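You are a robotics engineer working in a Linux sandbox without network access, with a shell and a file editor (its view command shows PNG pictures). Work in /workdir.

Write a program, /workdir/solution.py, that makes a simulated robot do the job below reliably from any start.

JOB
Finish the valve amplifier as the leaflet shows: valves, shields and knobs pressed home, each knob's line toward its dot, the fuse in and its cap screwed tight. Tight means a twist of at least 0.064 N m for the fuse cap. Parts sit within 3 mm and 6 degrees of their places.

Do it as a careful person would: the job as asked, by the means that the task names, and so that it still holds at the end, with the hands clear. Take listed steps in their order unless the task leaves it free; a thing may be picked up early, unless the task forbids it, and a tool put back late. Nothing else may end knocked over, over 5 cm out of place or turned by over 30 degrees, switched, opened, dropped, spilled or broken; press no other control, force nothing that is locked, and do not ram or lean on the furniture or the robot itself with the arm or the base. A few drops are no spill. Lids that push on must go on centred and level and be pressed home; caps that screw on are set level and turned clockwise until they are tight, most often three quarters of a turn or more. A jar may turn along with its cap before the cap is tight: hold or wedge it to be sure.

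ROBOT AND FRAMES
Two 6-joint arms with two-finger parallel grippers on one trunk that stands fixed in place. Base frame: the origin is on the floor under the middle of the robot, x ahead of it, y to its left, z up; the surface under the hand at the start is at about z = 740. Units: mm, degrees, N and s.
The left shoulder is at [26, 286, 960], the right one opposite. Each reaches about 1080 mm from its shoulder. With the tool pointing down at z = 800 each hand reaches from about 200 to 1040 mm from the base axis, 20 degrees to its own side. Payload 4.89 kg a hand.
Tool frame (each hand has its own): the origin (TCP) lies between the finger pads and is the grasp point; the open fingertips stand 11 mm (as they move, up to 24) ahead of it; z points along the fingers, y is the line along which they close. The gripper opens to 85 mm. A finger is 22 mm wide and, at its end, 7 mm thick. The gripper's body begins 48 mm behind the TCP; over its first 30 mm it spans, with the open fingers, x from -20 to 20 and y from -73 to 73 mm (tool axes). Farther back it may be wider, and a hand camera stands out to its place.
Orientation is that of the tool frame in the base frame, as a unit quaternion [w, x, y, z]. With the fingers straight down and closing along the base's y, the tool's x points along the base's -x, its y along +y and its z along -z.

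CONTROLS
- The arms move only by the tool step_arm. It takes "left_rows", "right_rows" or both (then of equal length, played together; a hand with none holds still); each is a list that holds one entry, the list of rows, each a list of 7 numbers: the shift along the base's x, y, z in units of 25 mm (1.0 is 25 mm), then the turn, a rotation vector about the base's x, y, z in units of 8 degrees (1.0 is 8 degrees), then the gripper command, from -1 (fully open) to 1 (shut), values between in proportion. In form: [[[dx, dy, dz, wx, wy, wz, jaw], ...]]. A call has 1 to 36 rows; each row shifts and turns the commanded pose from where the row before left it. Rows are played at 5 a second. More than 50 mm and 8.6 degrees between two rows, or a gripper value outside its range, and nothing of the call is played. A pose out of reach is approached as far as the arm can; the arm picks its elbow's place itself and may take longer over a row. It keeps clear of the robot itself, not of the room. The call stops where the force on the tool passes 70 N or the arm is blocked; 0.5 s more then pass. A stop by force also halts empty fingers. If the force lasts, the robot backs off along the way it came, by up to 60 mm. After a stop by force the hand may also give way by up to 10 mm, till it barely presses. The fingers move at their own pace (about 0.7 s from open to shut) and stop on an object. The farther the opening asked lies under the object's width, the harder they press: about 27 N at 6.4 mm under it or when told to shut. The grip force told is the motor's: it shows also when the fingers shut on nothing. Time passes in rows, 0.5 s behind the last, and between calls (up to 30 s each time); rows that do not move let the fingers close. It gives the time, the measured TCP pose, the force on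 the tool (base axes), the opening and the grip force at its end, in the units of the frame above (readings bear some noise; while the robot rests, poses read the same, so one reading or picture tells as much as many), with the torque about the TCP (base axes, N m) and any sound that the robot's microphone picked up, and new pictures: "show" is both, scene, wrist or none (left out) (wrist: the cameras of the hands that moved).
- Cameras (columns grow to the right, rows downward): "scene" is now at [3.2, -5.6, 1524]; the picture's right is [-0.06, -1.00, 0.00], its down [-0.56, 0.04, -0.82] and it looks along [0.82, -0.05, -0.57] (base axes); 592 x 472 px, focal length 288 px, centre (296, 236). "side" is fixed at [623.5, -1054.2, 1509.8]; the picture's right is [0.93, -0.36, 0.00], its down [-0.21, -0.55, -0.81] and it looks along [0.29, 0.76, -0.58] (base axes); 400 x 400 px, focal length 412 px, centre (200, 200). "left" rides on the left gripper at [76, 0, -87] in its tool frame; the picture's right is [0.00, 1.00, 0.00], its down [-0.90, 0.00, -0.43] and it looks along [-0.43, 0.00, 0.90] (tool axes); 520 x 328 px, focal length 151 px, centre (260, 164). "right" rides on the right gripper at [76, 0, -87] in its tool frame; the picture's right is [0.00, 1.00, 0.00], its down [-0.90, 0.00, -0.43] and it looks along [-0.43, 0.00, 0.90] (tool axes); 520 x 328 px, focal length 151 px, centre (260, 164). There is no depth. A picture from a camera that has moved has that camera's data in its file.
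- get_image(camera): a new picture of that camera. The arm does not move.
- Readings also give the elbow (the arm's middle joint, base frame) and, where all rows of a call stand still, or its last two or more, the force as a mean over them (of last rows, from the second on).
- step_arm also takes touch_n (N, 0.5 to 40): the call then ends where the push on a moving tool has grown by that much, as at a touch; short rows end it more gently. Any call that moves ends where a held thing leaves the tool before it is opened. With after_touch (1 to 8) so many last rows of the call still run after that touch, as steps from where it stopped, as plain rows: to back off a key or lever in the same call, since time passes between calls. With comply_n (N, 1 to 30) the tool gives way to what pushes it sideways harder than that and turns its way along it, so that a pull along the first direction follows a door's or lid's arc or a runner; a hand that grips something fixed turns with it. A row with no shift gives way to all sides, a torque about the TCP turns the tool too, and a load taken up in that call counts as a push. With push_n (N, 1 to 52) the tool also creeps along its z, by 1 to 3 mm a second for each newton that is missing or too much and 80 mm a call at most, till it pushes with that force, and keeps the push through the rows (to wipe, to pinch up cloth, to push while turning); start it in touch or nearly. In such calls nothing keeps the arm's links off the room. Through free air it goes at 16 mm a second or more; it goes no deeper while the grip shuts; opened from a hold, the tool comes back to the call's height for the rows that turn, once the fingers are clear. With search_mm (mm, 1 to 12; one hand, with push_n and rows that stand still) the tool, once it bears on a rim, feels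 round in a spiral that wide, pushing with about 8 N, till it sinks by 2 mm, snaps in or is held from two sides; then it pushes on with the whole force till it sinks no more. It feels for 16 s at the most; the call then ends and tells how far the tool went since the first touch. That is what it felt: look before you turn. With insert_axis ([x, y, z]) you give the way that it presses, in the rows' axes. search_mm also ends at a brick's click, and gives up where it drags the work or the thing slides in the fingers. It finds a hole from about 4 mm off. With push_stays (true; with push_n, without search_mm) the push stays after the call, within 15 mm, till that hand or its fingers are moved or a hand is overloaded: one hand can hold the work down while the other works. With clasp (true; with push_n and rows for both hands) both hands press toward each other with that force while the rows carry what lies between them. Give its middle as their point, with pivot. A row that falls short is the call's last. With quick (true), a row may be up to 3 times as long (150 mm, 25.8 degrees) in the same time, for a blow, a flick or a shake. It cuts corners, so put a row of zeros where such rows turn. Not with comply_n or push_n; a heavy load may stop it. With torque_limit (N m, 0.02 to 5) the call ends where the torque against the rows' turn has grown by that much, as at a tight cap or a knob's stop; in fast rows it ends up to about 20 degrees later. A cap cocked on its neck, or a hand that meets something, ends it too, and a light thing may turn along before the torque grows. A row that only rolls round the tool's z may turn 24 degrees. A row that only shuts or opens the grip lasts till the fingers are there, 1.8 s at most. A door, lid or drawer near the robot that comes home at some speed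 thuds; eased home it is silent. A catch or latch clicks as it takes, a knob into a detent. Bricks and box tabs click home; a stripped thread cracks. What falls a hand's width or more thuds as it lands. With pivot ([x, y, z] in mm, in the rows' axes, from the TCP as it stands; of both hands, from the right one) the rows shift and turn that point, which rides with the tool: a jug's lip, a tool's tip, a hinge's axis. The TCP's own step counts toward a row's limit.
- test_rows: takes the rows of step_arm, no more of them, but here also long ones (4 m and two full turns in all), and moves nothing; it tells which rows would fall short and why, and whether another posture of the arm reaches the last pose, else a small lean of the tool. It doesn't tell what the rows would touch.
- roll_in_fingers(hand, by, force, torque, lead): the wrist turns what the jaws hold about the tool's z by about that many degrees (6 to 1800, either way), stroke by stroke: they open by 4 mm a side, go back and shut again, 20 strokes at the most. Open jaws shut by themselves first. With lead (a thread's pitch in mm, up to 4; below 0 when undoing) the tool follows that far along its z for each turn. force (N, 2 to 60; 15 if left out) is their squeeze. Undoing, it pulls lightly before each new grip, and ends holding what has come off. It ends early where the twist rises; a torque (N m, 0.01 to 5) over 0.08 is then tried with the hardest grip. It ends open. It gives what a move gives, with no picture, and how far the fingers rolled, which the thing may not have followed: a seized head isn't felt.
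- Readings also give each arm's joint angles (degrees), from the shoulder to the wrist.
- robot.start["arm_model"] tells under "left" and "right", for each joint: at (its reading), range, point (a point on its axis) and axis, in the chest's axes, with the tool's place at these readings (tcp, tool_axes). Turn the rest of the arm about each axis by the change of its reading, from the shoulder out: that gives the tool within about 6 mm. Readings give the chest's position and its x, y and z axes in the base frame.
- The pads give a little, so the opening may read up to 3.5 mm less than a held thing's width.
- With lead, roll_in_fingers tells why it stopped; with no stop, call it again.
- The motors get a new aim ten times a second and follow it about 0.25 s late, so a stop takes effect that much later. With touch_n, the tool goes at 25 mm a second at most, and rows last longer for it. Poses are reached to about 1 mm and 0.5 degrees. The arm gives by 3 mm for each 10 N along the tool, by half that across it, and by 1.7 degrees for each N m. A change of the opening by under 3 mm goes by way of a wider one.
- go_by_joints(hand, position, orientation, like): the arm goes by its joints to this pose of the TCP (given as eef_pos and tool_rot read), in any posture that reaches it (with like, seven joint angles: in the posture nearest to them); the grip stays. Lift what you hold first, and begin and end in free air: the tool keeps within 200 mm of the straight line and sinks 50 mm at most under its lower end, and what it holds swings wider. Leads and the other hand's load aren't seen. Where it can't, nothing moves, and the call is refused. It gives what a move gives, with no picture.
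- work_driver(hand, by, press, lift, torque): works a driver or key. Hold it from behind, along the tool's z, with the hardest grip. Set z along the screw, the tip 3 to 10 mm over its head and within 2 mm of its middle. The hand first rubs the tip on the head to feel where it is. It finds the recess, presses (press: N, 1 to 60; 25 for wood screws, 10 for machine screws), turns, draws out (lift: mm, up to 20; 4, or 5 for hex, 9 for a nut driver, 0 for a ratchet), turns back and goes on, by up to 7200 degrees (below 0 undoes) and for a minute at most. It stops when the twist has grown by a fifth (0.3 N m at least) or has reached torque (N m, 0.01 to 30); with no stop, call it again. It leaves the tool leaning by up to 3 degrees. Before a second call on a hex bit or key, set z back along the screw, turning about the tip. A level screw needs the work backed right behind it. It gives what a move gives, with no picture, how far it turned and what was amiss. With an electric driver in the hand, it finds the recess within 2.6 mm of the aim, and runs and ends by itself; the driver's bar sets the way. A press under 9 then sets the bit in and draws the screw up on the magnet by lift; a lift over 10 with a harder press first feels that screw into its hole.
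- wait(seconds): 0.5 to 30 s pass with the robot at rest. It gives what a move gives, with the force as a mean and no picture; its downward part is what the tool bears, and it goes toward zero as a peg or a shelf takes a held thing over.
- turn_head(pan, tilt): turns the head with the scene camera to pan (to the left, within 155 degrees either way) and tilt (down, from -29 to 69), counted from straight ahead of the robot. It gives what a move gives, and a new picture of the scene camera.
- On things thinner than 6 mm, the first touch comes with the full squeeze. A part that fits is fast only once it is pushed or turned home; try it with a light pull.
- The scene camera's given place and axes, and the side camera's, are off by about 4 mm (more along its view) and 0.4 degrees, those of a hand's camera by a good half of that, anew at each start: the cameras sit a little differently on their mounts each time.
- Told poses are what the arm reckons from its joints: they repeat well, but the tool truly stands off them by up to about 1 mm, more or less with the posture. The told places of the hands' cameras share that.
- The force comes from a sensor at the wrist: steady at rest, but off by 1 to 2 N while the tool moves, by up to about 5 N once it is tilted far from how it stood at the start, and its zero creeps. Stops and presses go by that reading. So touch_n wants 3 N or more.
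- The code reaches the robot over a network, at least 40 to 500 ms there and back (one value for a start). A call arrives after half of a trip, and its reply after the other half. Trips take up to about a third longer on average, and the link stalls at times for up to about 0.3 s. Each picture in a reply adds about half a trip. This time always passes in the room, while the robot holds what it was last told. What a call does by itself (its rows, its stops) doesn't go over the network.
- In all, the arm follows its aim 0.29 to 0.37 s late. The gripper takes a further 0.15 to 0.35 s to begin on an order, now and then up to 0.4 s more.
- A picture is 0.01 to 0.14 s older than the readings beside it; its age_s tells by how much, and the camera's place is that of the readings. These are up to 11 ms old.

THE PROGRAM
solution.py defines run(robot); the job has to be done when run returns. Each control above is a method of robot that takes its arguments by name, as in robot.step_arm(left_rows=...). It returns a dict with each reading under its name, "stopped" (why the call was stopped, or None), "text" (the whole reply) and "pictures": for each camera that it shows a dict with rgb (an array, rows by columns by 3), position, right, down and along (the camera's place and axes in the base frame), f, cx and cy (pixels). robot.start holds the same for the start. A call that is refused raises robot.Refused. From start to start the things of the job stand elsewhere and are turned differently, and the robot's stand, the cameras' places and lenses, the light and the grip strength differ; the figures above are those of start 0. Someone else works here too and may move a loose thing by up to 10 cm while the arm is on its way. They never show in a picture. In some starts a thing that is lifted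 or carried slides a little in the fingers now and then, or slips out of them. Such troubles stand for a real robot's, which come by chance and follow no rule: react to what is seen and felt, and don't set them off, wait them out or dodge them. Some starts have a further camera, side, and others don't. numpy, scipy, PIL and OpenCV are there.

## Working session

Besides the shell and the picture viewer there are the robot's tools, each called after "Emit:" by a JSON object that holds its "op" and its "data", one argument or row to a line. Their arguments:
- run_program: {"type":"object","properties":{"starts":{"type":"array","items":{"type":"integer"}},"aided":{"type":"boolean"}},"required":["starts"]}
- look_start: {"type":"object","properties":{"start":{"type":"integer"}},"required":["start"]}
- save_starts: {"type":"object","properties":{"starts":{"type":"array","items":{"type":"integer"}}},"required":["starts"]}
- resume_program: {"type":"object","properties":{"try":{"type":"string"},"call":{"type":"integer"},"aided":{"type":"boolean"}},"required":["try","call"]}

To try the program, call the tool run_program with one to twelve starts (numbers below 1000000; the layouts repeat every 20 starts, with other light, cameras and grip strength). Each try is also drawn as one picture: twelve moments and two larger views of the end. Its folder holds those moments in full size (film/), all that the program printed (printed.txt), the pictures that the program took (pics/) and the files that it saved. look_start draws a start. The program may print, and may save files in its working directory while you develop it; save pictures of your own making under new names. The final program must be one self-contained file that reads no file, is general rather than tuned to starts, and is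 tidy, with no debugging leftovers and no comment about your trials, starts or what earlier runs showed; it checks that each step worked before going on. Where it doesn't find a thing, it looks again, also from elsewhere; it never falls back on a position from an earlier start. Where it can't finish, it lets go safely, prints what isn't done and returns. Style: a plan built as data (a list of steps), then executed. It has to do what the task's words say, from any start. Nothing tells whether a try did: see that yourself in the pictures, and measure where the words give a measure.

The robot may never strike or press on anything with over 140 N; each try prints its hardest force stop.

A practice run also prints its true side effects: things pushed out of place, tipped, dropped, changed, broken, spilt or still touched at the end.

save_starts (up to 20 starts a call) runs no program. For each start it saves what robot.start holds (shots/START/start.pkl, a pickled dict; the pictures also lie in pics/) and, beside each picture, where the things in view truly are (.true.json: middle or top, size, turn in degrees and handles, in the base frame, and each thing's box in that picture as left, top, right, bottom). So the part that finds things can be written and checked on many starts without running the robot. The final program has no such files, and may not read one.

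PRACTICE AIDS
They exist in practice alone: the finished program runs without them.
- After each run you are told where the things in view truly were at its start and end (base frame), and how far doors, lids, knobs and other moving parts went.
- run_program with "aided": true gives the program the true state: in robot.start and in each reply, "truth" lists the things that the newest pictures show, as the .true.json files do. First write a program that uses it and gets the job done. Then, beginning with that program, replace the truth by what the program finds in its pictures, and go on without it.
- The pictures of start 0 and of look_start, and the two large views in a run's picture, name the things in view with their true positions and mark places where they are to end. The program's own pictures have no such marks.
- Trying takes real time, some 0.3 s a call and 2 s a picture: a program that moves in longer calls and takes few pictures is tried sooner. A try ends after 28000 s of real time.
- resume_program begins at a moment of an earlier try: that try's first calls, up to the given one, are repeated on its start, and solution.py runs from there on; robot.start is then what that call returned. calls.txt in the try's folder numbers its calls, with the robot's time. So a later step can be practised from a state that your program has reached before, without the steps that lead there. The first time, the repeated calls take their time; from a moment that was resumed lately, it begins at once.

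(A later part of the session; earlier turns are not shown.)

```bash
cd /workdir && cat src/10_geometry.py src/20_kit.py src/30_arm.py
```

```text
"""Finishes the valve amplifier: valves, shields, fuse, fuse cap and knobs, in the leaflet's order.

The hand cameras are calibrated on the chassis' printed plate. A small network marks the two ends of
every part in their pictures, and several views give each part's pose. A planner with a model of
the arms and the table picks collision-free grips; parts that lie, or that the fitting hand can't
reach, are first set down on a free spot. Units are mm, degrees, N and s.
"""
import base64
import io
import itertools
import lzma
from dataclasses import dataclass, field, replace
from functools import lru_cache
from typing import Callable, NamedTuple

import cv2
import numpy as np
from scipy.optimize import least_squares
from scipy.spatial.transform import Rotation
from scipy.special import expit

# ---------------------------------------------------------------------------------- geometry

X, Y, Z = np.eye(3)
DOWN = np.diag([-1.0, 1.0, -1.0])
SKY_Z = 1060.0        # nothing on the bench stands this high
norm = np.linalg.norm


class Trouble(Exception):
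    """A step didn't work; the message tells how."""


def unit(v):
    return v / (norm(v, axis=-1, keepdims=True) + 1e-12)


def wrap(degrees):
    return (degrees + 180) % 360 - 180


def turn(vector):
    """The rotation matrix of a rotation vector in degrees."""
    return cv2.Rodrigues(np.radians(np.asarray(vector, float)))[0]


def turn_vector(matrix):
    return Rotation.from_matrix(matrix).as_rotvec(degrees=True)


def angle_between(a, b):
    return np.degrees(np.arctan2(norm(np.cross(a, b)), a @ b))


def swing(a, b):
    """The shortest rotation that takes direction a to direction b."""
    axis = np.cross(a, b)
    return turn((unit(axis) if norm(axis) > 1e-9 else X) * angle_between(a, b))


def heading(v):
    return np.degrees(np.arctan2(v[1], v[0]))


class Pose(NamedTuple):
    p: np.ndarray
    R: np.ndarray

    def __matmul__(self, other):
        return Pose(self.at(other.p), self.R @ other.R)

    def at(self, points):
        return np.asarray(points, float) @ self.R.T + self.p

    def local(self, points):
        return (points - self.p) @ self.R

    def inverse(self):
        return Pose(-self.p @ self.R, self.R.T)

    def shifted(self, by):
        return Pose(self.p + by, self.R)

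    @property
    def axis(self):
        return self.R[:, 2]

    @property
    def yaw(self):
        return heading(self.R[:, 0])


def level(p, yaw=0.0):
    return Pose(np.array(p, float), turn(Z * yaw))


def lying(foot, top):
    """The pose at foot whose z points to top and whose y is level."""
    axis = top - foot
    return Pose(foot, turn(Z * heading(axis)) @ turn(Y * angle_between(axis, Z)))


def box(frame, low, high, rounding=0.0):
    """A solid as a row of numbers: its axes, middle and half sizes, and a radius added round its z."""
    low, high = np.array(low, float), np.array(high, float)
    return np.r_[frame.R.T.ravel(), frame.at((low + high) / 2) @ frame.R, (high - low) / 2, rounding]


def rod(frame, length, radius):
    return box(frame, (0, 0, 0), (0, 0, length), radius)


def gaps(points, solids):
    """The signed distance of each point to each solid."""
    def corner(a, b):
        return np.sqrt(np.maximum(a, 0) ** 2 + np.maximum(b, 0) ** 2) + np.minimum(np.maximum(a, b), 0)

    points, solids = np.asarray(points, np.float32), np.asarray(solids, np.float32).reshape(-1, 16).T
    x, y, z = (abs(points @ solids[3 * k:3 * k + 3] - solids[9 + k]) - solids[12 + k] for k in range(3))
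    return corner(corner(x, y) - solids[15], z)


def balls(a, b, radius):
    """A row of overlapping balls (x, y, z, radius) from a to b."""
    count = int(norm(np.subtract(b, a)) / max(radius * 0.8, 6)) + 2
    return np.c_[np.linspace(a, b, count), np.full(count, radius)]


def carried(pose, shape):
    return np.c_[pose.at(shape[:, :3]), shape[:, 3]]


def clearance(shape, solids):
    """How far a set of balls keeps from the solids."""
    shape = shape[shape[:, 2] - shape[:, 3] < SKY_Z]
    return float((gaps(shape[:, :3], solids) - shape[:, 3:]).min(initial=99.0))


# ----------------------------------------------------------------------------------- the kit


class Kind(NamedTuple):
    """A sort of part: a body of revolution whose axis runs from its foot to its top."""
    name: str
    count: int
    length: float
    radius: float
    width: float          # where the fingers hold it
    tips: tuple           # heights over the foot for the fingertips in a grip from the top
    waists: tuple         # ... and in a grip from the side
    entry: float          # height of the foot over the plate where it first meets its seat
    home: float           # ... and where it is pressed home
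    push: float
    snaps: bool = True
    sunk: float = 0.0     # how deep it stands in the rack

    @property
    def rests(self):
        """The two places along its axis on which it lies, and its radius there."""
        return np.array([0.12, 0.88]) * self.length, np.array([self.radius, self.width / 2])

    @property
    def shape(self):
        """Balls that cover it."""
        r = min(self.radius, self.length / 2)
        rims = np.vstack([ring(0, 0, z, self.radius, 8)[:, :3] for z in (0, self.length)])
        return np.vstack([balls(Z * r, Z * (self.length - r), r), np.c_[rims, np.zeros(len(rims))]])


POWER = Kind("power valve", 2, 100, 16, 30, (62, 72), (40, 56), 11.5, 0, 26)
RECTIFIER = Kind("rectifier valve", 1, 80, 16, 30, (44, 54), (34, 44), 11.5, 0, 26)
SMALL = Kind("small valve", 3, 58.5, 10.5, 21, (28, 35), (22, 28), 18, 0.5, 22, sunk=7)
SHIELD = Kind("valve shield", 3, 63.5, 14.5, 28.5, (30, 42), (22, 32), 58, 3.3, 18)
KNOB = Kind("control knob", 4, 19, 13, 21, (5.5, 8), (3.5,), 14, 2, 18)
CAP = Kind("fuse cap", 1, 25, 11.5, 23, (8, 12), (5,), 31.5, 15, 8, snaps=False)
FUSE = Kind("fuse", 1, 32, 3.2, 6.4, (25,), (7,), 23, -0.5, 8, snaps=False, sunk=13)
KINDS = (POWER, RECTIFIER, SMALL, SHIELD, KNOB, CAP, FUSE)


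class Seat(NamedTuple):
    """A place on the chassis' plate: x to the right and y to the back of its middle."""
    name: str
    kind: Kind
    x: float
    y: float

    def shares(self, other):
        return other is not None and (self.x, self.y) == (other.x, other.y)


OCTAL_SEATS = (Seat("left power valve", POWER, -62, 58), Seat("right power valve", POWER, 0, 58),
               Seat("rectifier", RECTIFIER, 62, 58))
SMALL_SEATS = tuple(Seat(f"valve V{i + 1}", SMALL, -115 + 60 * i, -8) for i in range(3))
SHIELD_SEATS = tuple(Seat(f"shield V{i + 1}", SHIELD, -115 + 60 * i, -8) for i in range(3))
FUSE_SEAT = Seat("fuse", FUSE, 85, -8)
CAP_SEAT = Seat("fuse cap", CAP, 85, -8)
KNOB_SEATS = tuple(Seat(f"{name} knob", KNOB, -120 + 65 * i, -64)
                   for i, name in enumerate(("gain", "bass", "treble", "level")))
SEATS = (*OCTAL_SEATS, *SMALL_SEATS, *SHIELD_SEATS, FUSE_SEAT, CAP_SEAT, *KNOB_SEATS)

TABLE_Z = 740.0
MAT_HEIGHT, RACK_HEIGHT, PLATE_HEIGHT = 9.0, 17.0, 45.0
CAP_PITCH, CAP_TORQUE, CAP_TIGHT_FOOT = 1.5, 0.11, 11.0


def line(a, b, step=8):
    """Points and tangents along a straight edge."""
    a, b = np.array(a, float), np.array(b, float)
    points = np.linspace(a, b, int(norm(b - a) / step) + 2)
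    return np.c_[points, np.tile(unit(b - a), (len(points), 1))]


def ring(x, y, z, radius, count=12):
    """Points and tangents round a level circle."""
    a = np.arange(count) * 2 * np.pi / count
    return np.c_[x + radius * np.cos(a), y + radius * np.sin(a), 0 * a + z, -np.sin(a), np.cos(a), 0 * a]


def outline(*corners, step=12):
    return np.vstack([line(a, b, step) for a, b in zip(corners, corners[1:] + corners[:1])])


def rectangle(x, y):
    return outline((-x, -y, 0), (x, -y, 0), (x, y, 0), (-x, y, 0))


# The dark front panel's border and its four dots; the lighter side is on the left of each edge.
PLATE_EDGES = np.vstack(
    [line((-155, -41, 0), (155, -41, 0)), line((150, -90.7, 0), (-150, -90.7, 0)),
     line((-160.9, -82, 0), (-160.9, -46, 0), 5), line((160.9, -46, 0), (160.9, -82, 0), 5)]
    + [ring(seat.x, -46, 0, 2.5, 8) for seat in KNOB_SEATS])
RACK_EDGES = rectangle(55, 115)
MAT_EDGES = rectangle(400, 165)
LEAFLET_SLOPE = 27.0
LEAFLET_EDGES = outline((-210, 0, 1), (210, 0, 1), (210, 134, 264), (-210, 134, 264))
LEAFLET_SIDES = LEAFLET_EDGES[LEAFLET_EDGES[:, 3] == 0]

# How the chassis and the rack look from above: (left, front, right, back) patches, each with its
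# lightness and blueness, painted in this order.
PLATE_LOOK = (((-185, -115, 185, 115), (0.4, 0.5)), ((-165, -95, 165, 95), (0.85, -0.2)),
              ((-161, -91, 161, -41), (0.15, 0)), ((-162, 28, -102, 95), (0.1, 0)),
              ((102, 28, 162, 95), (0.1, 0)),
              *(((seat.x - 16, 42, seat.x + 16, 74), (0.2, 0)) for seat in OCTAL_SEATS))
RACK_LOOK = (((-75, -135, 75, 135), (0.4, 0.5)), ((-55, -115, 55, 115), (0.65, -0.6)))

# Where on the mat, or just in front of it, a part may be set down.
SPOTS = np.array([(x, y, 0.0) for x in range(-370, 371, 30) for y in range(-250, 100, 30)])


@dataclass(eq=False)
class Part:
    kind: Kind
    pose: Pose            # origin at the foot, z toward the top; a knob's line points along y
    seat: Seat = None
    tries: tuple = ()     # the tool's orientation in each try to grip it since it was last put down
    trust: float = 1.0    # how well the pictures showed it, from 0 to 1

    @property
    def ends(self):
        return self.pose.at([0 * Z, Z * self.kind.length])

    @property
    def middle(self):
        return self.ends.mean(0)

    @property
    def tilt(self):
        return angle_between(self.pose.axis, Z)

    @property
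    def upright(self):
        return self.tilt < 0.5

    @property
    def summit(self):
        """The height of its highest point."""
        return self.ends[:, 2].max() + self.kind.radius * np.sin(np.radians(self.tilt))

    @property
    def solid(self):
        return rod(self.pose, self.kind.length, self.kind.radius)


@dataclass
class Bench:
    """Where things are. Each frame has its origin in the middle of the thing's top face; the
    leaflet's is in the middle of its foot."""
    chassis: Pose
    mat: Pose
    leaflet: Pose
    rack: Pose
    parts: list = field(default_factory=list)
    clutter: np.ndarray = field(default_factory=lambda: np.zeros(len(SPOTS)))

    def slabs(self):
        """Table, mat, rack and chassis, each as its frame and half its length and width."""
        return ((self.mat.shifted(-Z * MAT_HEIGHT), 2000, 2000), (self.mat, 400, 165), (self.rack, 55, 115),
                (self.chassis, 165, 95))

    def floors(self):
        """The surfaces that parts rest on; fingers may come close to these."""
        return np.array([box(frame, (-x, -y, -300), (x, y, 0)) for frame, x, y in self.slabs()])

    def floor_z(self, point):
        return max(frame.p[2] for frame, *half in self.slabs() if (abs(frame.local(point)[:2]) <= half).all())

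    def on_table(self, point):
        x, y, z = self.mat.local(point)
        return abs(x) < 600 and -430 < y < 370 and point[2] > self.floor_z(point)

    def rest_z(self, kind, point):
        """The height of the foot of a part that stands at a point."""
        floor = self.floor_z(point)
        return floor - kind.sunk * (floor == self.rack.p[2])

    def obstacles(self, without=None, seat=None):
        """All that the arm must keep well off, but for one part and one seat's own fittings. The
        room on both sides of the table counts as furnished."""
        sheet = self.leaflet @ Pose(np.zeros(3), turn(-X * LEAFLET_SLOPE))
        solids = [box(frame, (-x, -y, -300), (x, y, -4)) for frame, x, y in self.slabs()[2:]]
        solids += [box(sheet, (-211, -4, 0), (211, 8, 300)),
                   box(self.leaflet, (-211, 0, 0), (211, 195, 4)),
                   box(self.leaflet, (-211, 60, 0), (211, 195, 120)),
                   box(self.chassis, (-162, 27, 0), (-101, 89, 57)),
                   box(self.chassis, (101, 27, 0), (162, 89, 57)),
                   box(self.mat, (735, -1000, -700), (1500, 1000, 235)),
                   box(self.mat, (-1500, -1000, -700), (-735, 1000, 235))]
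        fittings = ((OCTAL_SEATS, 11.5, 18), (SMALL_SEATS, 18, 14), ((FUSE_SEAT,), 23, 9), (KNOB_SEATS, 14, 5))
        solids += [rod(self.chassis @ level((s.x, s.y, 0)), height, radius)
                   for seats, height, radius in fittings for s in seats if not s.shares(seat)]
        return np.array(solids + [part.solid for part in self.parts
                                  if part is not without and not (part.seat and part.seat.shares(seat))])

    def seat_pose(self, seat):
        return self.chassis @ level((seat.x, seat.y, seat.kind.home))

    def place_chassis(self, pose):
        """Notes where the chassis is, with all that has been fitted to it."""
        for part in self.parts:
            if part.seat:
                part.pose = pose @ self.chassis.inverse() @ part.pose
        self.chassis = pose

    def loose(self, kind=None):
        return [part for part in self.parts if part.seat is None and kind in (None, part.kind)]

    def fitted(self, seat):
        return next((part for part in self.parts if part.seat == seat), None)


# ---------------------------------------------------------------------------------- the arms

FULL_OPENING = 85.0
TOUCH_N = 4.0


def fingertip(opening):
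    """How far the fingertips stand ahead of the TCP."""
    return np.sqrt(57.15 ** 2 - (opening / 2 - 5) ** 2) - 32


@lru_cache(None)
def hand_shape(opening):
    """Balls that cover the gripper, its camera and its flange, in the tool frame."""
    half, tip = opening / 2, fingertip(opening)
    shape = [balls((0, -12, -67), (0, 12, -67), 20), balls((0, -26, -90), (0, 26, -90), 19),
             balls((0, 0, -132), (0, 0, -250), 44), balls((-42, -6, -97), (-42, 6, -97), 19),
             balls((81, -12, -99), (81, 12, -99), 20), balls((40, 0, -120), (70, 0, -106), 12)]
    for side in (-1, 1):
        shape += [[(x, side * (half + out), tip - back, 0)] for x in (-11, -4, 4, 11)
                  for out, back in ((0, 0), (7.5, 0), (12, 7), (13, 17), (13, 27), (0, 12), (0, 24))]
        for x in (-9, 9):
            shape.append(balls((x, side * (half + 7), tip - 45), (x, side * 13, -77), 10))
            shape.append(balls((x / 2, side * (half + 22), tip - 49), (x / 2, side * (56 + opening / 11), -78), 10))
    return np.vstack(shape)


def between(a, b, mm=45.0, degrees=8.3, twist=None):
    """Poses from a (left out) to b in even steps. The tool swings the short way and rolls by twist."""
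    lean = turn_vector(swing(a.axis, b.axis))
    if twist is None:
        twist = roll_between(a, b)
    count = int(max(norm(b.p - a.p) / mm, np.hypot(norm(lean), twist) * 1.02 / degrees)) + 1
    return [Pose(a.p + t * (b.p - a.p), turn(lean * t) @ a.R @ turn(Z * twist * t))
            for t in np.arange(1, count + 1) / count]


def roll_between(a, b):
    return heading((swing(a.axis, b.axis) @ a.R).T @ b.R[:, 0])


class Load(NamedTuple):
    """A held part and the tool's pose in its frame."""
    part: Part
    grip: Pose

    @property
    def shape(self):
        return carried(self.grip.inverse(), self.part.kind.shape)


class Arm:
    """One arm: its commanded pose, its kinematics and its camera's mounting error."""

    def __init__(self, robot, name):
        self.robot, self.name, self.side = robot, name, 1 if name == "left" else -1
        self.reply = robot.start
        self.pose = self.measured()
        self.opening = FULL_OPENING
        self.mount = np.zeros(6)
        self.load = None
        model = robot.start["arm_model"][name]
        points, axis = np.array(model["point"]), np.array(model["axis"][1])
        flat = points - np.outer(points @ axis, axis)
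        self.base = points[0] + robot.start["chest position"]
        self.upper, self.fore, self.knuckle = norm(np.diff(flat[[1, 3, 4, 6]], axis=0), axis=1)
        self.offset = (points[6] - points[0]) @ axis
        self.hand = norm(points[6] - model["tcp"]) + 100
        self.knuckle = np.sqrt(self.knuckle ** 2 - 100 ** 2)

    def reading(self, what):
        return self.reply[f"{self.name}_{what}"]

    def measured(self):
        w, x, y, z = self.reading("tool_rot")
        return Pose(np.array(self.reading("eef_pos")), Rotation.from_quat([x, y, z, w]).as_matrix())

    def posture(self, pose):
        """The last joint's angle, the reach left to spare and the links' points; None if out of reach."""
        wrist = pose.p - self.hand * pose.axis
        span = np.hypot(*(wrist - self.base)[:2])
        if span < 300:
            return None
        bearing = np.radians(heading(wrist - self.base)) - np.arcsin(self.offset / span)
        across = np.array([-np.sin(bearing), np.cos(bearing), 0])
        out = unit(np.cross(pose.axis, across))
        roll = heading(-out @ pose.R)
        corner = wrist - self.knuckle * out
        end = corner - self.offset * across
        reach = norm(end - self.base)
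        spare = self.upper + self.fore - 8 - reach
        if spare < 0 or abs(roll) > 171 or abs(pose.axis @ across) > 0.9:
            return None
        along = (end - self.base) / reach
        ahead = (reach ** 2 + self.upper ** 2 - self.fore ** 2) / (2 * reach)
        elbow = self.base + ahead * along + np.sqrt(self.upper ** 2 - ahead ** 2) * np.cross(along, across)
        return roll, spare, (wrist, corner, end, elbow)

    def shape(self, pose, opening):
        """Balls that cover the whole arm at a pose; None if it is out of reach."""
        posture = self.posture(pose)
        if posture is None:
            return None
        wrist, corner, end, elbow = posture[2]
        aside = corner - end
        return np.vstack([carried(pose, hand_shape(round(opening))), balls(wrist, corner + 0.2 * (corner - wrist), 52),
                          balls(corner, end - 0.15 * aside, 52), balls(end, elbow, 50),
                          balls(elbow, elbow + aside, 58), balls(elbow + aside, self.base + aside, 54)])

    def rows(self, poses):
        jaw = float(np.clip(1 - 2 * self.opening / FULL_OPENING, -1, 1))
        return [[*((b.p - a.p) / 25).tolist(), *(turn_vector(b.R @ a.R.T) / 8).tolist(), jaw]
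                for a, b in zip([self.pose] + poses, poses)]

    def play(self, poses, show="none", **options):
        """Moves through the poses, one a row. Returns why the call was stopped, or None."""
        for first in range(0, len(poses), 36):
            some, last = poses[first:first + 36], first + 36 >= len(poses)
            self.reply = self.robot.step_arm(**{f"{self.name}_rows": [self.rows(some)]},
                                             show=show if last else "none", **options)
            self.pose = self.measured() if self.reply["stopped"] or "push_n" in options else some[-1]
            if self.reply["stopped"]:
                return self.reply["stopped"]
        return None

    def view(self):
        return View(self.reply["pictures"][self.name], self)

    def move(self, poses, look=False):
        """A move through free air, with a picture at its end if asked."""
        stopped = self.play(poses + poses[-1:], show="wrist" if look else "none")
        self.check_load()
        miss = norm(self.measured().p - self.pose.p)
        if miss > 2.5:
            self.pose = self.measured()
        if stopped or miss > 10:
            raise Trouble(f"the {self.name} arm didn't get through ({stopped or 'it fell short'})")
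        return self.view() if look else None

    def rise_to(self, z, look=False):
        return self.move(between(self.pose, self.pose.shifted(Z * max(z - self.pose.p[2], 0)), 22), look)

    def lower_to(self, goal, slow=6.0):
        """Goes down to a pose, the last mm slowly, and stops at a touch. Returns the height left."""
        near = goal.shifted(Z * np.clip(self.pose.p[2] - goal.p[2], 0, slow))
        poses = between(self.pose, near, 4) + between(near, goal, 1.5) + [goal]
        if self.play(poses, touch_n=TOUCH_N) is None:
            return 0.0
        return self.pose.p[2] - goal.p[2]

    def set_opening(self, opening):
        """Sets the fingers and waits till they rest. Returns the opening that they reached."""
        self.opening = opening
        for _ in range(4):
            before = self.reading("opening")
            self.play([self.pose] * 2)
            if abs(self.reading("opening") - opening) < 1.5 or (
                    abs(self.reading("opening") - before) < 0.3 and self.reading("finger_force") > 5):
                break
        return self.reading("opening")

    def holds(self, kind):
        return kind.width - 3.6 < self.reading("opening") < 2 * kind.radius + 2

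    def check_load(self):
        if self.load and self.reading("opening") < self.load.part.kind.width / 2:
            raise Trouble(f"the {self.load.part.kind.name} slipped out of the fingers")

    def heard(self, sound):
        return any(line.startswith("heard") and sound in line for line in self.reply["text"].splitlines())
```

```bash
cd /workdir && cat src/40_view.py src/45_network.py src/48_parts.py
```

```text
# ------------------------------------------------------------------ pictures and rigid things

SLANT = 1.3           # the flattest line of sight that is used, as a tangent from the vertical


def open_to(eye, points, solids):
    """Whether no solid stands between an eye and each point."""
    steps = eye + np.linspace(0.15, 0.97, 40)[:, None, None] * (points - eye)
    return gaps(steps, solids).min((0, 2), initial=1) > 0


class View:
    """One picture of a hand camera."""

    def __init__(self, picture, arm):
        self.arm, self.rgb = arm, picture["rgb"].astype(np.float32)
        u, _, vt = np.linalg.svd(np.array([picture["right"], picture["down"], picture["along"]]).T)
        self.told = Pose(np.array(picture["position"], float), u @ vt)
        self.focal, self.centre = picture["f"], np.array([picture["cx"], picture["cy"]]) - 0.5
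        self.smooth = cv2.GaussianBlur(self.rgb, (0, 0), 0.6)
        hand = hand_shape(round(arm.reading("opening")))
        self.hand = carried(arm.measured(), hand[hand[:, 0] < 35])
        self.marks = None

    @property
    def camera(self):
        return self.told @ Pose(self.arm.mount[:3], turn(self.arm.mount[3:]))

    def project(self, points):
        local = self.camera.local(points)
        return local[..., :2] / np.maximum(local[..., 2:], 1) * self.focal + self.centre

    def shows(self, pixels, past_tips=0):
        """Whether pixels lie in the picture, at most so many rows past the fingertips."""
        u, v = pixels[..., 0] - self.centre[0], pixels[..., 1]
        return (abs(u) < self.centre[0] - 4) & (v > 4) & (v < 174 + past_tips + 0.5 * np.maximum(abs(u) - 70, 0))

    def sees(self, point, solids):
        """Whether the detector has a clear look at a point."""
        eye = self.camera.p
        sight = point - eye
        if norm(sight[:2]) > -0.95 * SLANT * sight[2] or not self.shows(self.project(point), 50):
            return False
        steps = eye + np.linspace(0.1, 0.97, 60)[:, None, None] * sight
        return bool(open_to(eye, point[None], solids)[0]
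                    and (norm(steps - self.hand[:, :3], axis=2) - self.hand[:, 3]).min() > 3)

    def sample(self, pixels, image=None):
        return cv2.remap(self.rgb if image is None else image, pixels.astype(np.float32), None,
                         cv2.INTER_CUBIC, borderValue=(128, 128, 128))

    def find_edges(self, edges, reach, signed=False):
        """Looks across each model edge for the picture's edge: its pixels, normals and which were found."""
        pixels = self.project(edges[:, :3])
        normals = unit(self.project(edges[:, :3] + 0.1 * edges[:, 3:]) - pixels) @ [[0, 1], [-1, 0]]
        offsets = np.arange(-reach - 0.5, reach + 0.51, 0.25)
        profile = self.sample(pixels[:, None] + normals[:, None] * offsets[:, None], self.smooth)
        step, offsets = profile[:, :-4] - profile[:, 4:], offsets[2:-2]
        slope = np.maximum(step.sum(2) / 3 ** 0.5, 0) if signed else norm(step, axis=2)
        best = (slope * np.exp(-0.5 * (offsets / reach) ** 2)).argmax(1)
        peak = slope[np.arange(len(best)), best]
        weight = np.maximum(slope - 0.7 * peak[:, None], 0) * (abs(offsets - offsets[best, None]) < 1.3)
        shift = weight @ offsets / (weight.sum(1) + 1e-9)
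        found = (peak > 10) & (abs(offsets[best]) < reach - 0.2) & self.shows(pixels)
        return pixels + normals * shift[:, None], normals, found


def ground_grid(low, high, step, z):
    xs, ys = (np.arange(a, b, step) for a, b in zip(low, high))
    return np.dstack([*np.meshgrid(xs, ys), np.full((len(ys), len(xs)), z)])


def match_look(views, look, z, yaws, low=(250, -800), high=(1150, 800), step=4.0):
    """Finds a flat pattern at height z in the views' mosaic. Returns its pose and the match's score."""
    grid = ground_grid(low, high, step, z)
    total, weights = np.zeros((*grid.shape[:2], 2)), np.full(grid.shape[:2], 1e-12)
    for view in views:
        pixels = view.project(grid)
        rgb = view.sample(pixels, view.smooth)
        light = np.maximum(rgb.mean(2), 0)
        weight = view.shows(pixels) * unit(view.camera.p - grid)[..., 2] ** 6
        total += weight[..., None] * np.dstack([light / 255, (rgb[..., 2] - rgb[..., 0]) / (light + 30)])
        weights += weight
    mosaic = (total / weights[..., None]).astype(np.float32)
    half = np.ceil(np.hypot(*look[0][0][:2]) / step) * step
    cells = ground_grid((-half, -half), (half + 1, half + 1), step, 0)
    best = (None, -1.0)
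    for yaw in yaws:
        x, y, _ = np.moveaxis(cells @ turn(Z * yaw), 2, 0)
        pattern = np.full((*x.shape, 2), np.nan, np.float32)
        for (left, front, right, back), colour in look:
            pattern[(x >= left) & (x <= right) & (y >= front) & (y <= back)] = colour
        mask = (~np.isnan(pattern)).astype(np.float32)
        score = np.nan_to_num(cv2.matchTemplate(mosaic, np.nan_to_num(pattern), cv2.TM_CCOEFF_NORMED, mask=mask),
                              posinf=0, neginf=0)
        score[score > 1] = 0
        row, column = np.unravel_index(score.argmax(), score.shape)
        if score[row, column] > best[1]:
            best = (level(grid[row, column] + (half, half, 0), yaw), score[row, column])
    return best


def moved_edges(pose, edges):
    return np.c_[pose.at(edges[:, :3]), edges[:, 3:] @ pose.R.T]


def fit_edges(views, edges, pose, reaches=(4, 2.5, 1.5), mount_of=None, solids=()):
    """Refines a level pose, and an arm's camera mount if given, so that the model's edges meet the
    pictures'. Returns the pose and the share of the edges in view that fit."""
    spreads = np.array([30, 30, 3 if mount_of else 0.01, 10] + [2.5, 2.5, 3.5, 0.25, 0.25, 0.25] * bool(mount_of))
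    state, share = np.r_[np.zeros(4), mount_of.mount if mount_of else []], 0.0
    unhidden = [open_to(view.camera.p, pose.at(edges[:, :3]), solids) for view in views]

    def placed(state):
        if mount_of:
            mount_of.mount = state[4:]
        return level(pose.p + state[:3], pose.yaw + state[3])

    for reach in reaches:
        now = placed(state)
        found = [view.find_edges(moved_edges(now, edges), reach, edges is PLATE_EDGES) for view in views]

        def misses(state):
            points = placed(state).at(edges[:, :3])
            return np.concatenate([((view.project(points) - pixels) * normals).sum(1)[seen & free]
                                   for view, (pixels, normals, seen), free in zip(views, found, unhidden)]
                                  + [0.3 * state / spreads])

        result = least_squares(misses, state, loss="cauchy", f_scale=reach / 5, x_scale=spreads, max_nfev=15)
        state = result.x
        in_view = sum(view.shows(view.project(now.at(edges[free, :3]))).sum() for view, free in zip(views, unhidden))
        share = ((abs(result.fun[:-len(state)]) < 0.6).sum() + 5) / (in_view + 12)
    return placed(state), share


def clutter_at(views, spot):
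    """From 0 if the view that shows a spot best has it bare, to 1 if leads or other things lie there."""
    patch, contrasts = spot + ground_grid((-34, -34), (35, 35), 2, 0), [1.0]
    for view in views:
        pixels = view.project(patch)
        if view.shows(pixels).all() and norm((view.camera.p - spot)[:2]) < view.camera.p[2] - spot[2]:
            rgb = view.sample(pixels, view.smooth)
            ridges = norm(cv2.GaussianBlur(rgb, (0, 0), 1) - cv2.GaussianBlur(rgb, (0, 0), 3), axis=2)
            contrasts.append(ridges.max() / (rgb.mean() + 30))
    return np.clip(min(contrasts) / 0.1 - 0.8, 0, 1)


# ------------------------------------------------------------------------- the part detector

PIXEL = 1.15          # mm per pixel of the detector's picture
LAYERS = {"a1": (9, 14, 24), "a2": (9, 24, 24), "b1": (9, 24, 40), "b2": (9, 40, 40), "c1": (9, 40, 48),
          "c2": (9, 48, 48), "c3": (9, 48, 48), "u1": (1, 48, 160), "d": (9, 40, 40), "u2": (1, 40, 96),
          "e": (9, 24, 24), "out": (1, 24, 14)}


@lru_cache(None)
def weights():
    """Each layer's kernel and bias, unpacked from WEIGHTS."""
    data, layers = io.BytesIO(lzma.decompress(base64.b85decode("".join(WEIGHTS.split())))), {}
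    for name, shape in LAYERS.items():
        scale, bias = np.frombuffer(data.read(4 * shape[2]), np.float16).astype(np.float32).reshape(2, -1)
        layers[name] = np.frombuffer(data.read(int(np.prod(shape))), np.int8).reshape(shape) * scale, bias
    return layers


def layer(name, x, spacing=1):
    """A linear 1 x 1 convolution, or a rectified 3 x 3 one with its taps that far apart."""
    kernel, bias = weights()[name]
    if len(kernel) == 1:
        return x @ kernel[0] + bias
    rows, columns = x.shape[:2]
    x = np.pad(x, ((spacing, spacing), (spacing, spacing), (0, 0)))
    total = np.tile(bias, (rows, columns, 1))
    for tap, (i, j) in zip(kernel, itertools.product((0, spacing, 2 * spacing), repeat=2)):
        total += x[i:i + rows, j:j + columns] @ tap
    return np.maximum(total, 0)


def end_maps(rgb, slopes):
    """How likely a part's end is at each place of a picture seen from above, at half its resolution:
    rows by columns by kind by (foot, top). slopes gives the line of sight at each place."""
    def blocks(x):
        return x.reshape(len(x) // 2, 2, -1, 2, x.shape[2]).swapaxes(1, 2)

    def spread(x):
        return x.reshape(*x.shape[:2], 2, 2, -1).swapaxes(1, 2).reshape(2 * len(x), 2 * x.shape[1], -1)

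    x = blocks((np.clip(rgb / 255, 0, 1) - 0.45) * 3)
    a = layer("a2", layer("a1", np.dstack([x.reshape(*x.shape[:2], -1), slopes]).astype(np.float32)))
    b = layer("b2", layer("b1", blocks(a).max((2, 3))))
    c = layer("c1", blocks(b).max((2, 3)))
    c = c + layer("c2", c, 2)
    c = c + layer("c3", c, 4)
    b = layer("d", b + spread(layer("u1", c)))
    a = layer("e", a + spread(layer("u2", b)))
    return expit(layer("out", a)).reshape(*a.shape[:2], len(KINDS), 2)


class Marks(NamedTuple):
    """Lines of sight to ends of parts, with the view each is from and how well it suits each kind."""
    view: np.ndarray
    end: np.ndarray
    origin: np.ndarray
    ray: np.ndarray
    scores: np.ndarray

    def where(self, chosen):
        return Marks(*(column[chosen] for column in self))

    def offsets(self, ends):
        """The vector from each line to its own end of a part, given as (foot, top)."""
        v = ends[..., self.end, :] - self.origin
        return v - (v * self.ray).sum(-1, keepdims=True) * self.ray

    def support(self, kind, ends, spread=2.5):
        """How much each mark speaks for a part with these ends."""
        return self.scores[:, KINDS.index(kind)] * np.exp(-0.5 * (self.offsets(ends) ** 2).sum(-1) / spread ** 2)


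def sector_marks(view, frame):
    """The marks in the 45 degree sector that lies along x of a level frame under the camera. The view
    is first redrawn as seen from above on that frame's plane."""
    def in_sector(points):
        return abs(points[..., 1]) <= np.tan(np.pi / 8) * points[..., 0]

    height = view.camera.p[2] - frame.p[2]
    cells = ground_grid((0, -height), (SLANT * height, height), 8, 0)
    cells = cells[in_sector(cells + X * 8) & view.shows(view.project(frame.at(cells)), 60)]
    if len(cells) == 0:
        return
    low = cells[:, :2].min(0) - 36
    size = np.ceil((cells[:, :2].max(0) + 36 - low) / (8 * PIXEL)) * 8 * PIXEL
    grid = ground_grid(low, low + size - PIXEL / 2, PIXEL, 0)
    sights = grid[::2, ::2] + (PIXEL / 2, PIXEL / 2, -height)
    maps = end_maps(view.sample(view.project(frame.at(grid))), sights[..., :2] / height)
    for end in (0, 1):
        total = maps[..., end].sum(2)
        peaks = (total > 0.1) & (total == cv2.dilate(total, np.ones((5, 5))))
        for i, j in np.argwhere(peaks[2:-2, 2:-2]):
            near = np.s_[i:i + 5, j:j + 5]
            ray = unit(np.tensordot(np.maximum(total[near] - 0.3 * total[i + 2, j + 2], 0), sights[near]))
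            if in_sector(ray):
                yield end, *frame.R @ ray, *maps[i + 2, j + 2, :, end]


def detect(view, z):
    """The marks in a view of parts at about height z."""
    eye = view.camera.p
    found = np.reshape([mark for bearing in range(0, 360, 45) for mark in sector_marks(view, level((*eye[:2], z), bearing))],
                       (-1, 4 + len(KINDS)))
    end, scores = found[:, 0].astype(int), found[:, 4:]
    scores[end == 1, :2] = scores[end == 1, :2].sum(1, keepdims=True)      # both octal valves have the same top
    return Marks(np.full(len(end), id(view)), end, np.tile(eye, (len(end), 1)), found[:, 1:4], scores)


# ------------------------------------------------------------------- parts from several views


def crossings(marks):
    """The points where lines of sight from different views meet."""
    i, j = np.nonzero(marks.view[:, None] < marks.view)
    normal = np.cross(marks.ray[i], marks.ray[j])
    sine, apart = norm(normal, axis=1), marks.origin[j] - marks.origin[i]
    along = (np.cross(apart, marks.ray[j]) * normal).sum(1) / (sine ** 2 + 1e-9)
    points = marks.origin[i] + along[:, None] * marks.ray[i]
    points = points[(sine > 0.15) & (abs((apart * unit(normal)).sum(1)) < 4) & (abs(points[:, 2] - TABLE_Z - 80) < 95)]
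    return points[np.unique(points // 3, axis=0, return_index=True)[1]]


def guesses(bench, kind, marks):
    """Pairs (foot, top) where parts of a kind might be: known, standing on either end, lying or leaning."""
    def at_height(marks, z):
        return marks.origin + marks.ray * ((z - marks.origin[:, 2]) / marks.ray[:, 2])[:, None]

    def pairs(feet, tops):
        fitting = abs(norm(feet[:, None] - tops, axis=2) - kind.length) < 3 + 0.08 * kind.length
        return [(feet[i], tops[j]) for i, j in np.argwhere(fitting)]

    marks = marks.where(marks.scores[:, KINDS.index(kind)] > 0.12)
    feet, tops = marks.where(marks.end == 0), marks.where(marks.end == 1)
    found = [part.ends for part in bench.loose(kind)] + pairs(crossings(feet), crossings(tops))
    for floor in (frame.p[2] for frame, _, _ in bench.slabs()):
        for foot in {floor, floor - kind.sunk * (floor == bench.rack.p[2])}:
            found += [(top - Z * kind.length, top) for top in at_height(tops, foot + kind.length)
                      if bench.floor_z(top) == floor]
        found += [(foot, foot - Z * kind.length) for foot in at_height(feet, floor + kind.length)
                  if bench.floor_z(foot) == floor and kind in (SHIELD, KNOB, CAP)]
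        found += [ends for ends in pairs(at_height(feet, floor + kind.radius), at_height(tops, floor + kind.width / 2))
                  if floor in map(bench.floor_z, ends)]
    return np.reshape(found, (-1, 2, 3))


def rest_gaps(bench, kind, ends):
    """How high a part's two resting places are over their floors."""
    along, radii = kind.rests
    axis = unit(ends[1] - ends[0])
    points = ends.mean(0) + np.outer(along - kind.length / 2, axis)
    return points[:, 2] - radii * norm(axis[:2]) - [bench.floor_z(point) for point in points]


def plausibility(bench, kind, ends):
    """Parts mostly stand or lie on a floor, seldom lean, and don't float."""
    slope = abs(unit(ends[1] - ends[0])[2])
    lowest = rest_gaps(bench, kind, ends).min() - slope * kind.rests[0][0]
    return 1.0 if slope > 0.999 else (0.9 if slope < 0.3 else 0.7) * (1 if -kind.sunk - 6 < lowest < 9 else 0.5)


def fit_part(bench, kind, ends, marks):
    """The part that best meets the marks near two ends. One that stands is put plumb on its floor."""
    def weighted(ends):
        support = marks.support(kind, ends, 3.5)
        near = marks.where(support > 0.02)
        return near, support[support > 0.02, None] * (200 / norm(near.origin - ends.mean(0), axis=1)[:, None]) ** 1.5

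    def free(state, resting):
        now = state.reshape(2, 3)
        return np.r_[(near.offsets(now) * weight).ravel(), 2 * (norm(now[1] - now[0]) - kind.length),
                     0.05 * (now - ends).ravel(), 1.2 * rest_gaps(bench, kind, now)[resting] if any(resting) else []]

    def standing(xy):
        return np.r_[xy, floor] + np.outer((1 - upper, upper), Z * kind.length)

    resting = [False, False]
    for _ in range(3):
        near, weight = weighted(ends)
        ends = least_squares(free, ends.ravel(), loss="soft_l1", f_scale=0.7, args=(resting,)).x.reshape(2, 3)
        axis = unit(ends[1] - ends[0])
        resting = (rest_gaps(bench, kind, ends) < 4) & (abs(axis[2]) < 0.4)
    upper = int(axis[2] > 0)
    low, high = ends[1 - upper], ends[upper]
    floor = min(bench.rest_z(kind, low), bench.floor_z(low), key=lambda z: abs(high[2] - kind.length - z))
    if angle_between(high - low, Z) < 5 + 220 / kind.length and abs(high[2] - kind.length - floor) < 5:
        weight = weight * (1 + (near.end[:, None] == upper))
        xy = least_squares(lambda xy: (near.offsets(standing(xy)) * weight).ravel(), high[:2],
                           loss="soft_l1", f_scale=0.7).x
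        return Part(kind, lying(*standing(xy)))
    if kind is FUSE and axis @ (2 * Z - X) < 0:      # either end may be its top
        axis = -axis
    return Part(kind, lying(*(ends.mean(0) + np.outer((-0.5, 0.5), axis * kind.length))))


def screens(bench, part):
    """The solids that may hide a part."""
    solids = bench.obstacles(part, part.seat)[1:]
    return solids[gaps(part.middle, solids) > 0]


def sightings(bench, part, views):
    """How many times an end of a part should show in the views."""
    solids, probes = screens(bench, part), part.pose.at([Z * min(12, part.kind.length / 2), Z * part.kind.length])
    return sum(view.sees(probe, solids) for view in views for probe in probes)


def all_marks(views):
    return Marks(*map(np.concatenate, zip(*(view.marks for view in views))))


def evidence(part, views):
    return all_marks(views).support(part.kind, part.ends).sum()


def find_parts(bench, views):
    """The loose parts that the views show, the best supported first."""
    marks, fitted = all_marks(views), [part for part in bench.parts if part.seat]
    unused = np.ones(len(marks.end))
    for part in fitted:
        unused[norm(marks.offsets(part.ends), axis=1) < 5] = 0
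    options = [(kind, ends) for kind in KINDS for ends in guesses(bench, kind, marks)]
    support = np.reshape([marks.support(kind, ends) * plausibility(bench, kind, ends) for kind, ends in options],
                         (len(options), len(unused)))
    parts = []
    while options and (totals := support @ unused).max() > 0.6:
        best = totals.argmax()
        part = fit_part(bench, *options[best], marks.where(unused > 0))
        support[[kind is part.kind and norm(ends - options[best][1]) < 5 for kind, ends in options]] = 0
        seen = marks.support(part.kind, part.ends) @ unused
        part.trust = min(seen / max(sightings(bench, part, views), 3), 1)
        if (part.trust > 0.12 and bench.on_table(part.middle)
                and gaps(part.middle, [other.solid for other in parts + fitted]).min(initial=9) > 2):
            parts.append(part)
            unused[(norm(marks.offsets(np.array([part.ends, part.ends[::-1]])), axis=2) < 6).any(0)] = 0
    return parts


def line_yaw(bench, knob, views):
    """The yaw of an upright knob, from the dark line on its top."""
    yaws, sideways, outward = np.arange(0, 360.0), np.arange(-1.6, 1.7, 0.2), np.linspace(-3, 3, 9)
    along = np.c_[-np.sin(np.radians(yaws)), np.cos(np.radians(yaws)), 0 * yaws][:, None, None]
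    points = knob.ends[1] + along * (5.2 + outward[:, None]) + np.cross(along, Z) * sideways[:, None, None]
    total, solids = np.zeros(len(yaws)), screens(bench, knob)
    for view in (view for view in views if view.sees(knob.ends[1], solids)):
        light = view.sample(view.project(points.reshape(len(yaws), -1, 3)), view.smooth).mean(2)
        dark = np.maximum(1 - light / np.percentile(light, 70), 0).reshape(points.shape[:3]).mean(2)
        total += (dark * np.exp(-0.5 * (sideways / 3.5) ** 2)).max(1) * (150 / norm(view.camera.p - knob.middle)) ** 2
    weight = np.maximum(total - 0.9 * total.max(), 0) * (abs(wrap(yaws - total.argmax())) < 30)
    return total.argmax() + weight @ wrap(yaws - total.argmax()) / (weight.sum() + 1e-9)


def update_parts(bench, views, target=None):
    """Brings the list of loose parts up to date: all of them, or those around one part."""
    def inside(part):
        return centre is None or norm((part.middle - centre)[:2]) < 150

    centre, known, confirmed = target and target.middle, bench.loose(), []
    for part in filter(inside, find_parts(bench, views)):
        if part.kind is KNOB and part.upright:
            part.pose = level(part.pose.p, line_yaw(bench, part, views))
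        old = next((old for old in known if old.kind is part.kind and norm(old.middle - part.middle) < 20), None)
        if old:
            known.remove(old)
            if target in (None, old) or evidence(old, views) < 0.5 * evidence(part, views):
                old.pose, old.trust = part.pose, part.trust
        confirmed.append(old or part)
    unseen = [part for part in known if part is not target
              and not (inside(part) and evidence(part, views) < 0.1 * (sightings(bench, part, views) - 2.5))
              and gaps(part.middle, [other.solid for other in confirmed]).min(initial=9) > 2]
    parts = [part for part in bench.parts if part.seat] + sorted(confirmed + unseen, key=lambda part: -part.trust)
    bench.parts = [part for i, part in enumerate(parts) if part.seat or part.trust > 0.45
                   or sum(other.kind is part.kind for other in parts[:i]) < part.kind.count]
```

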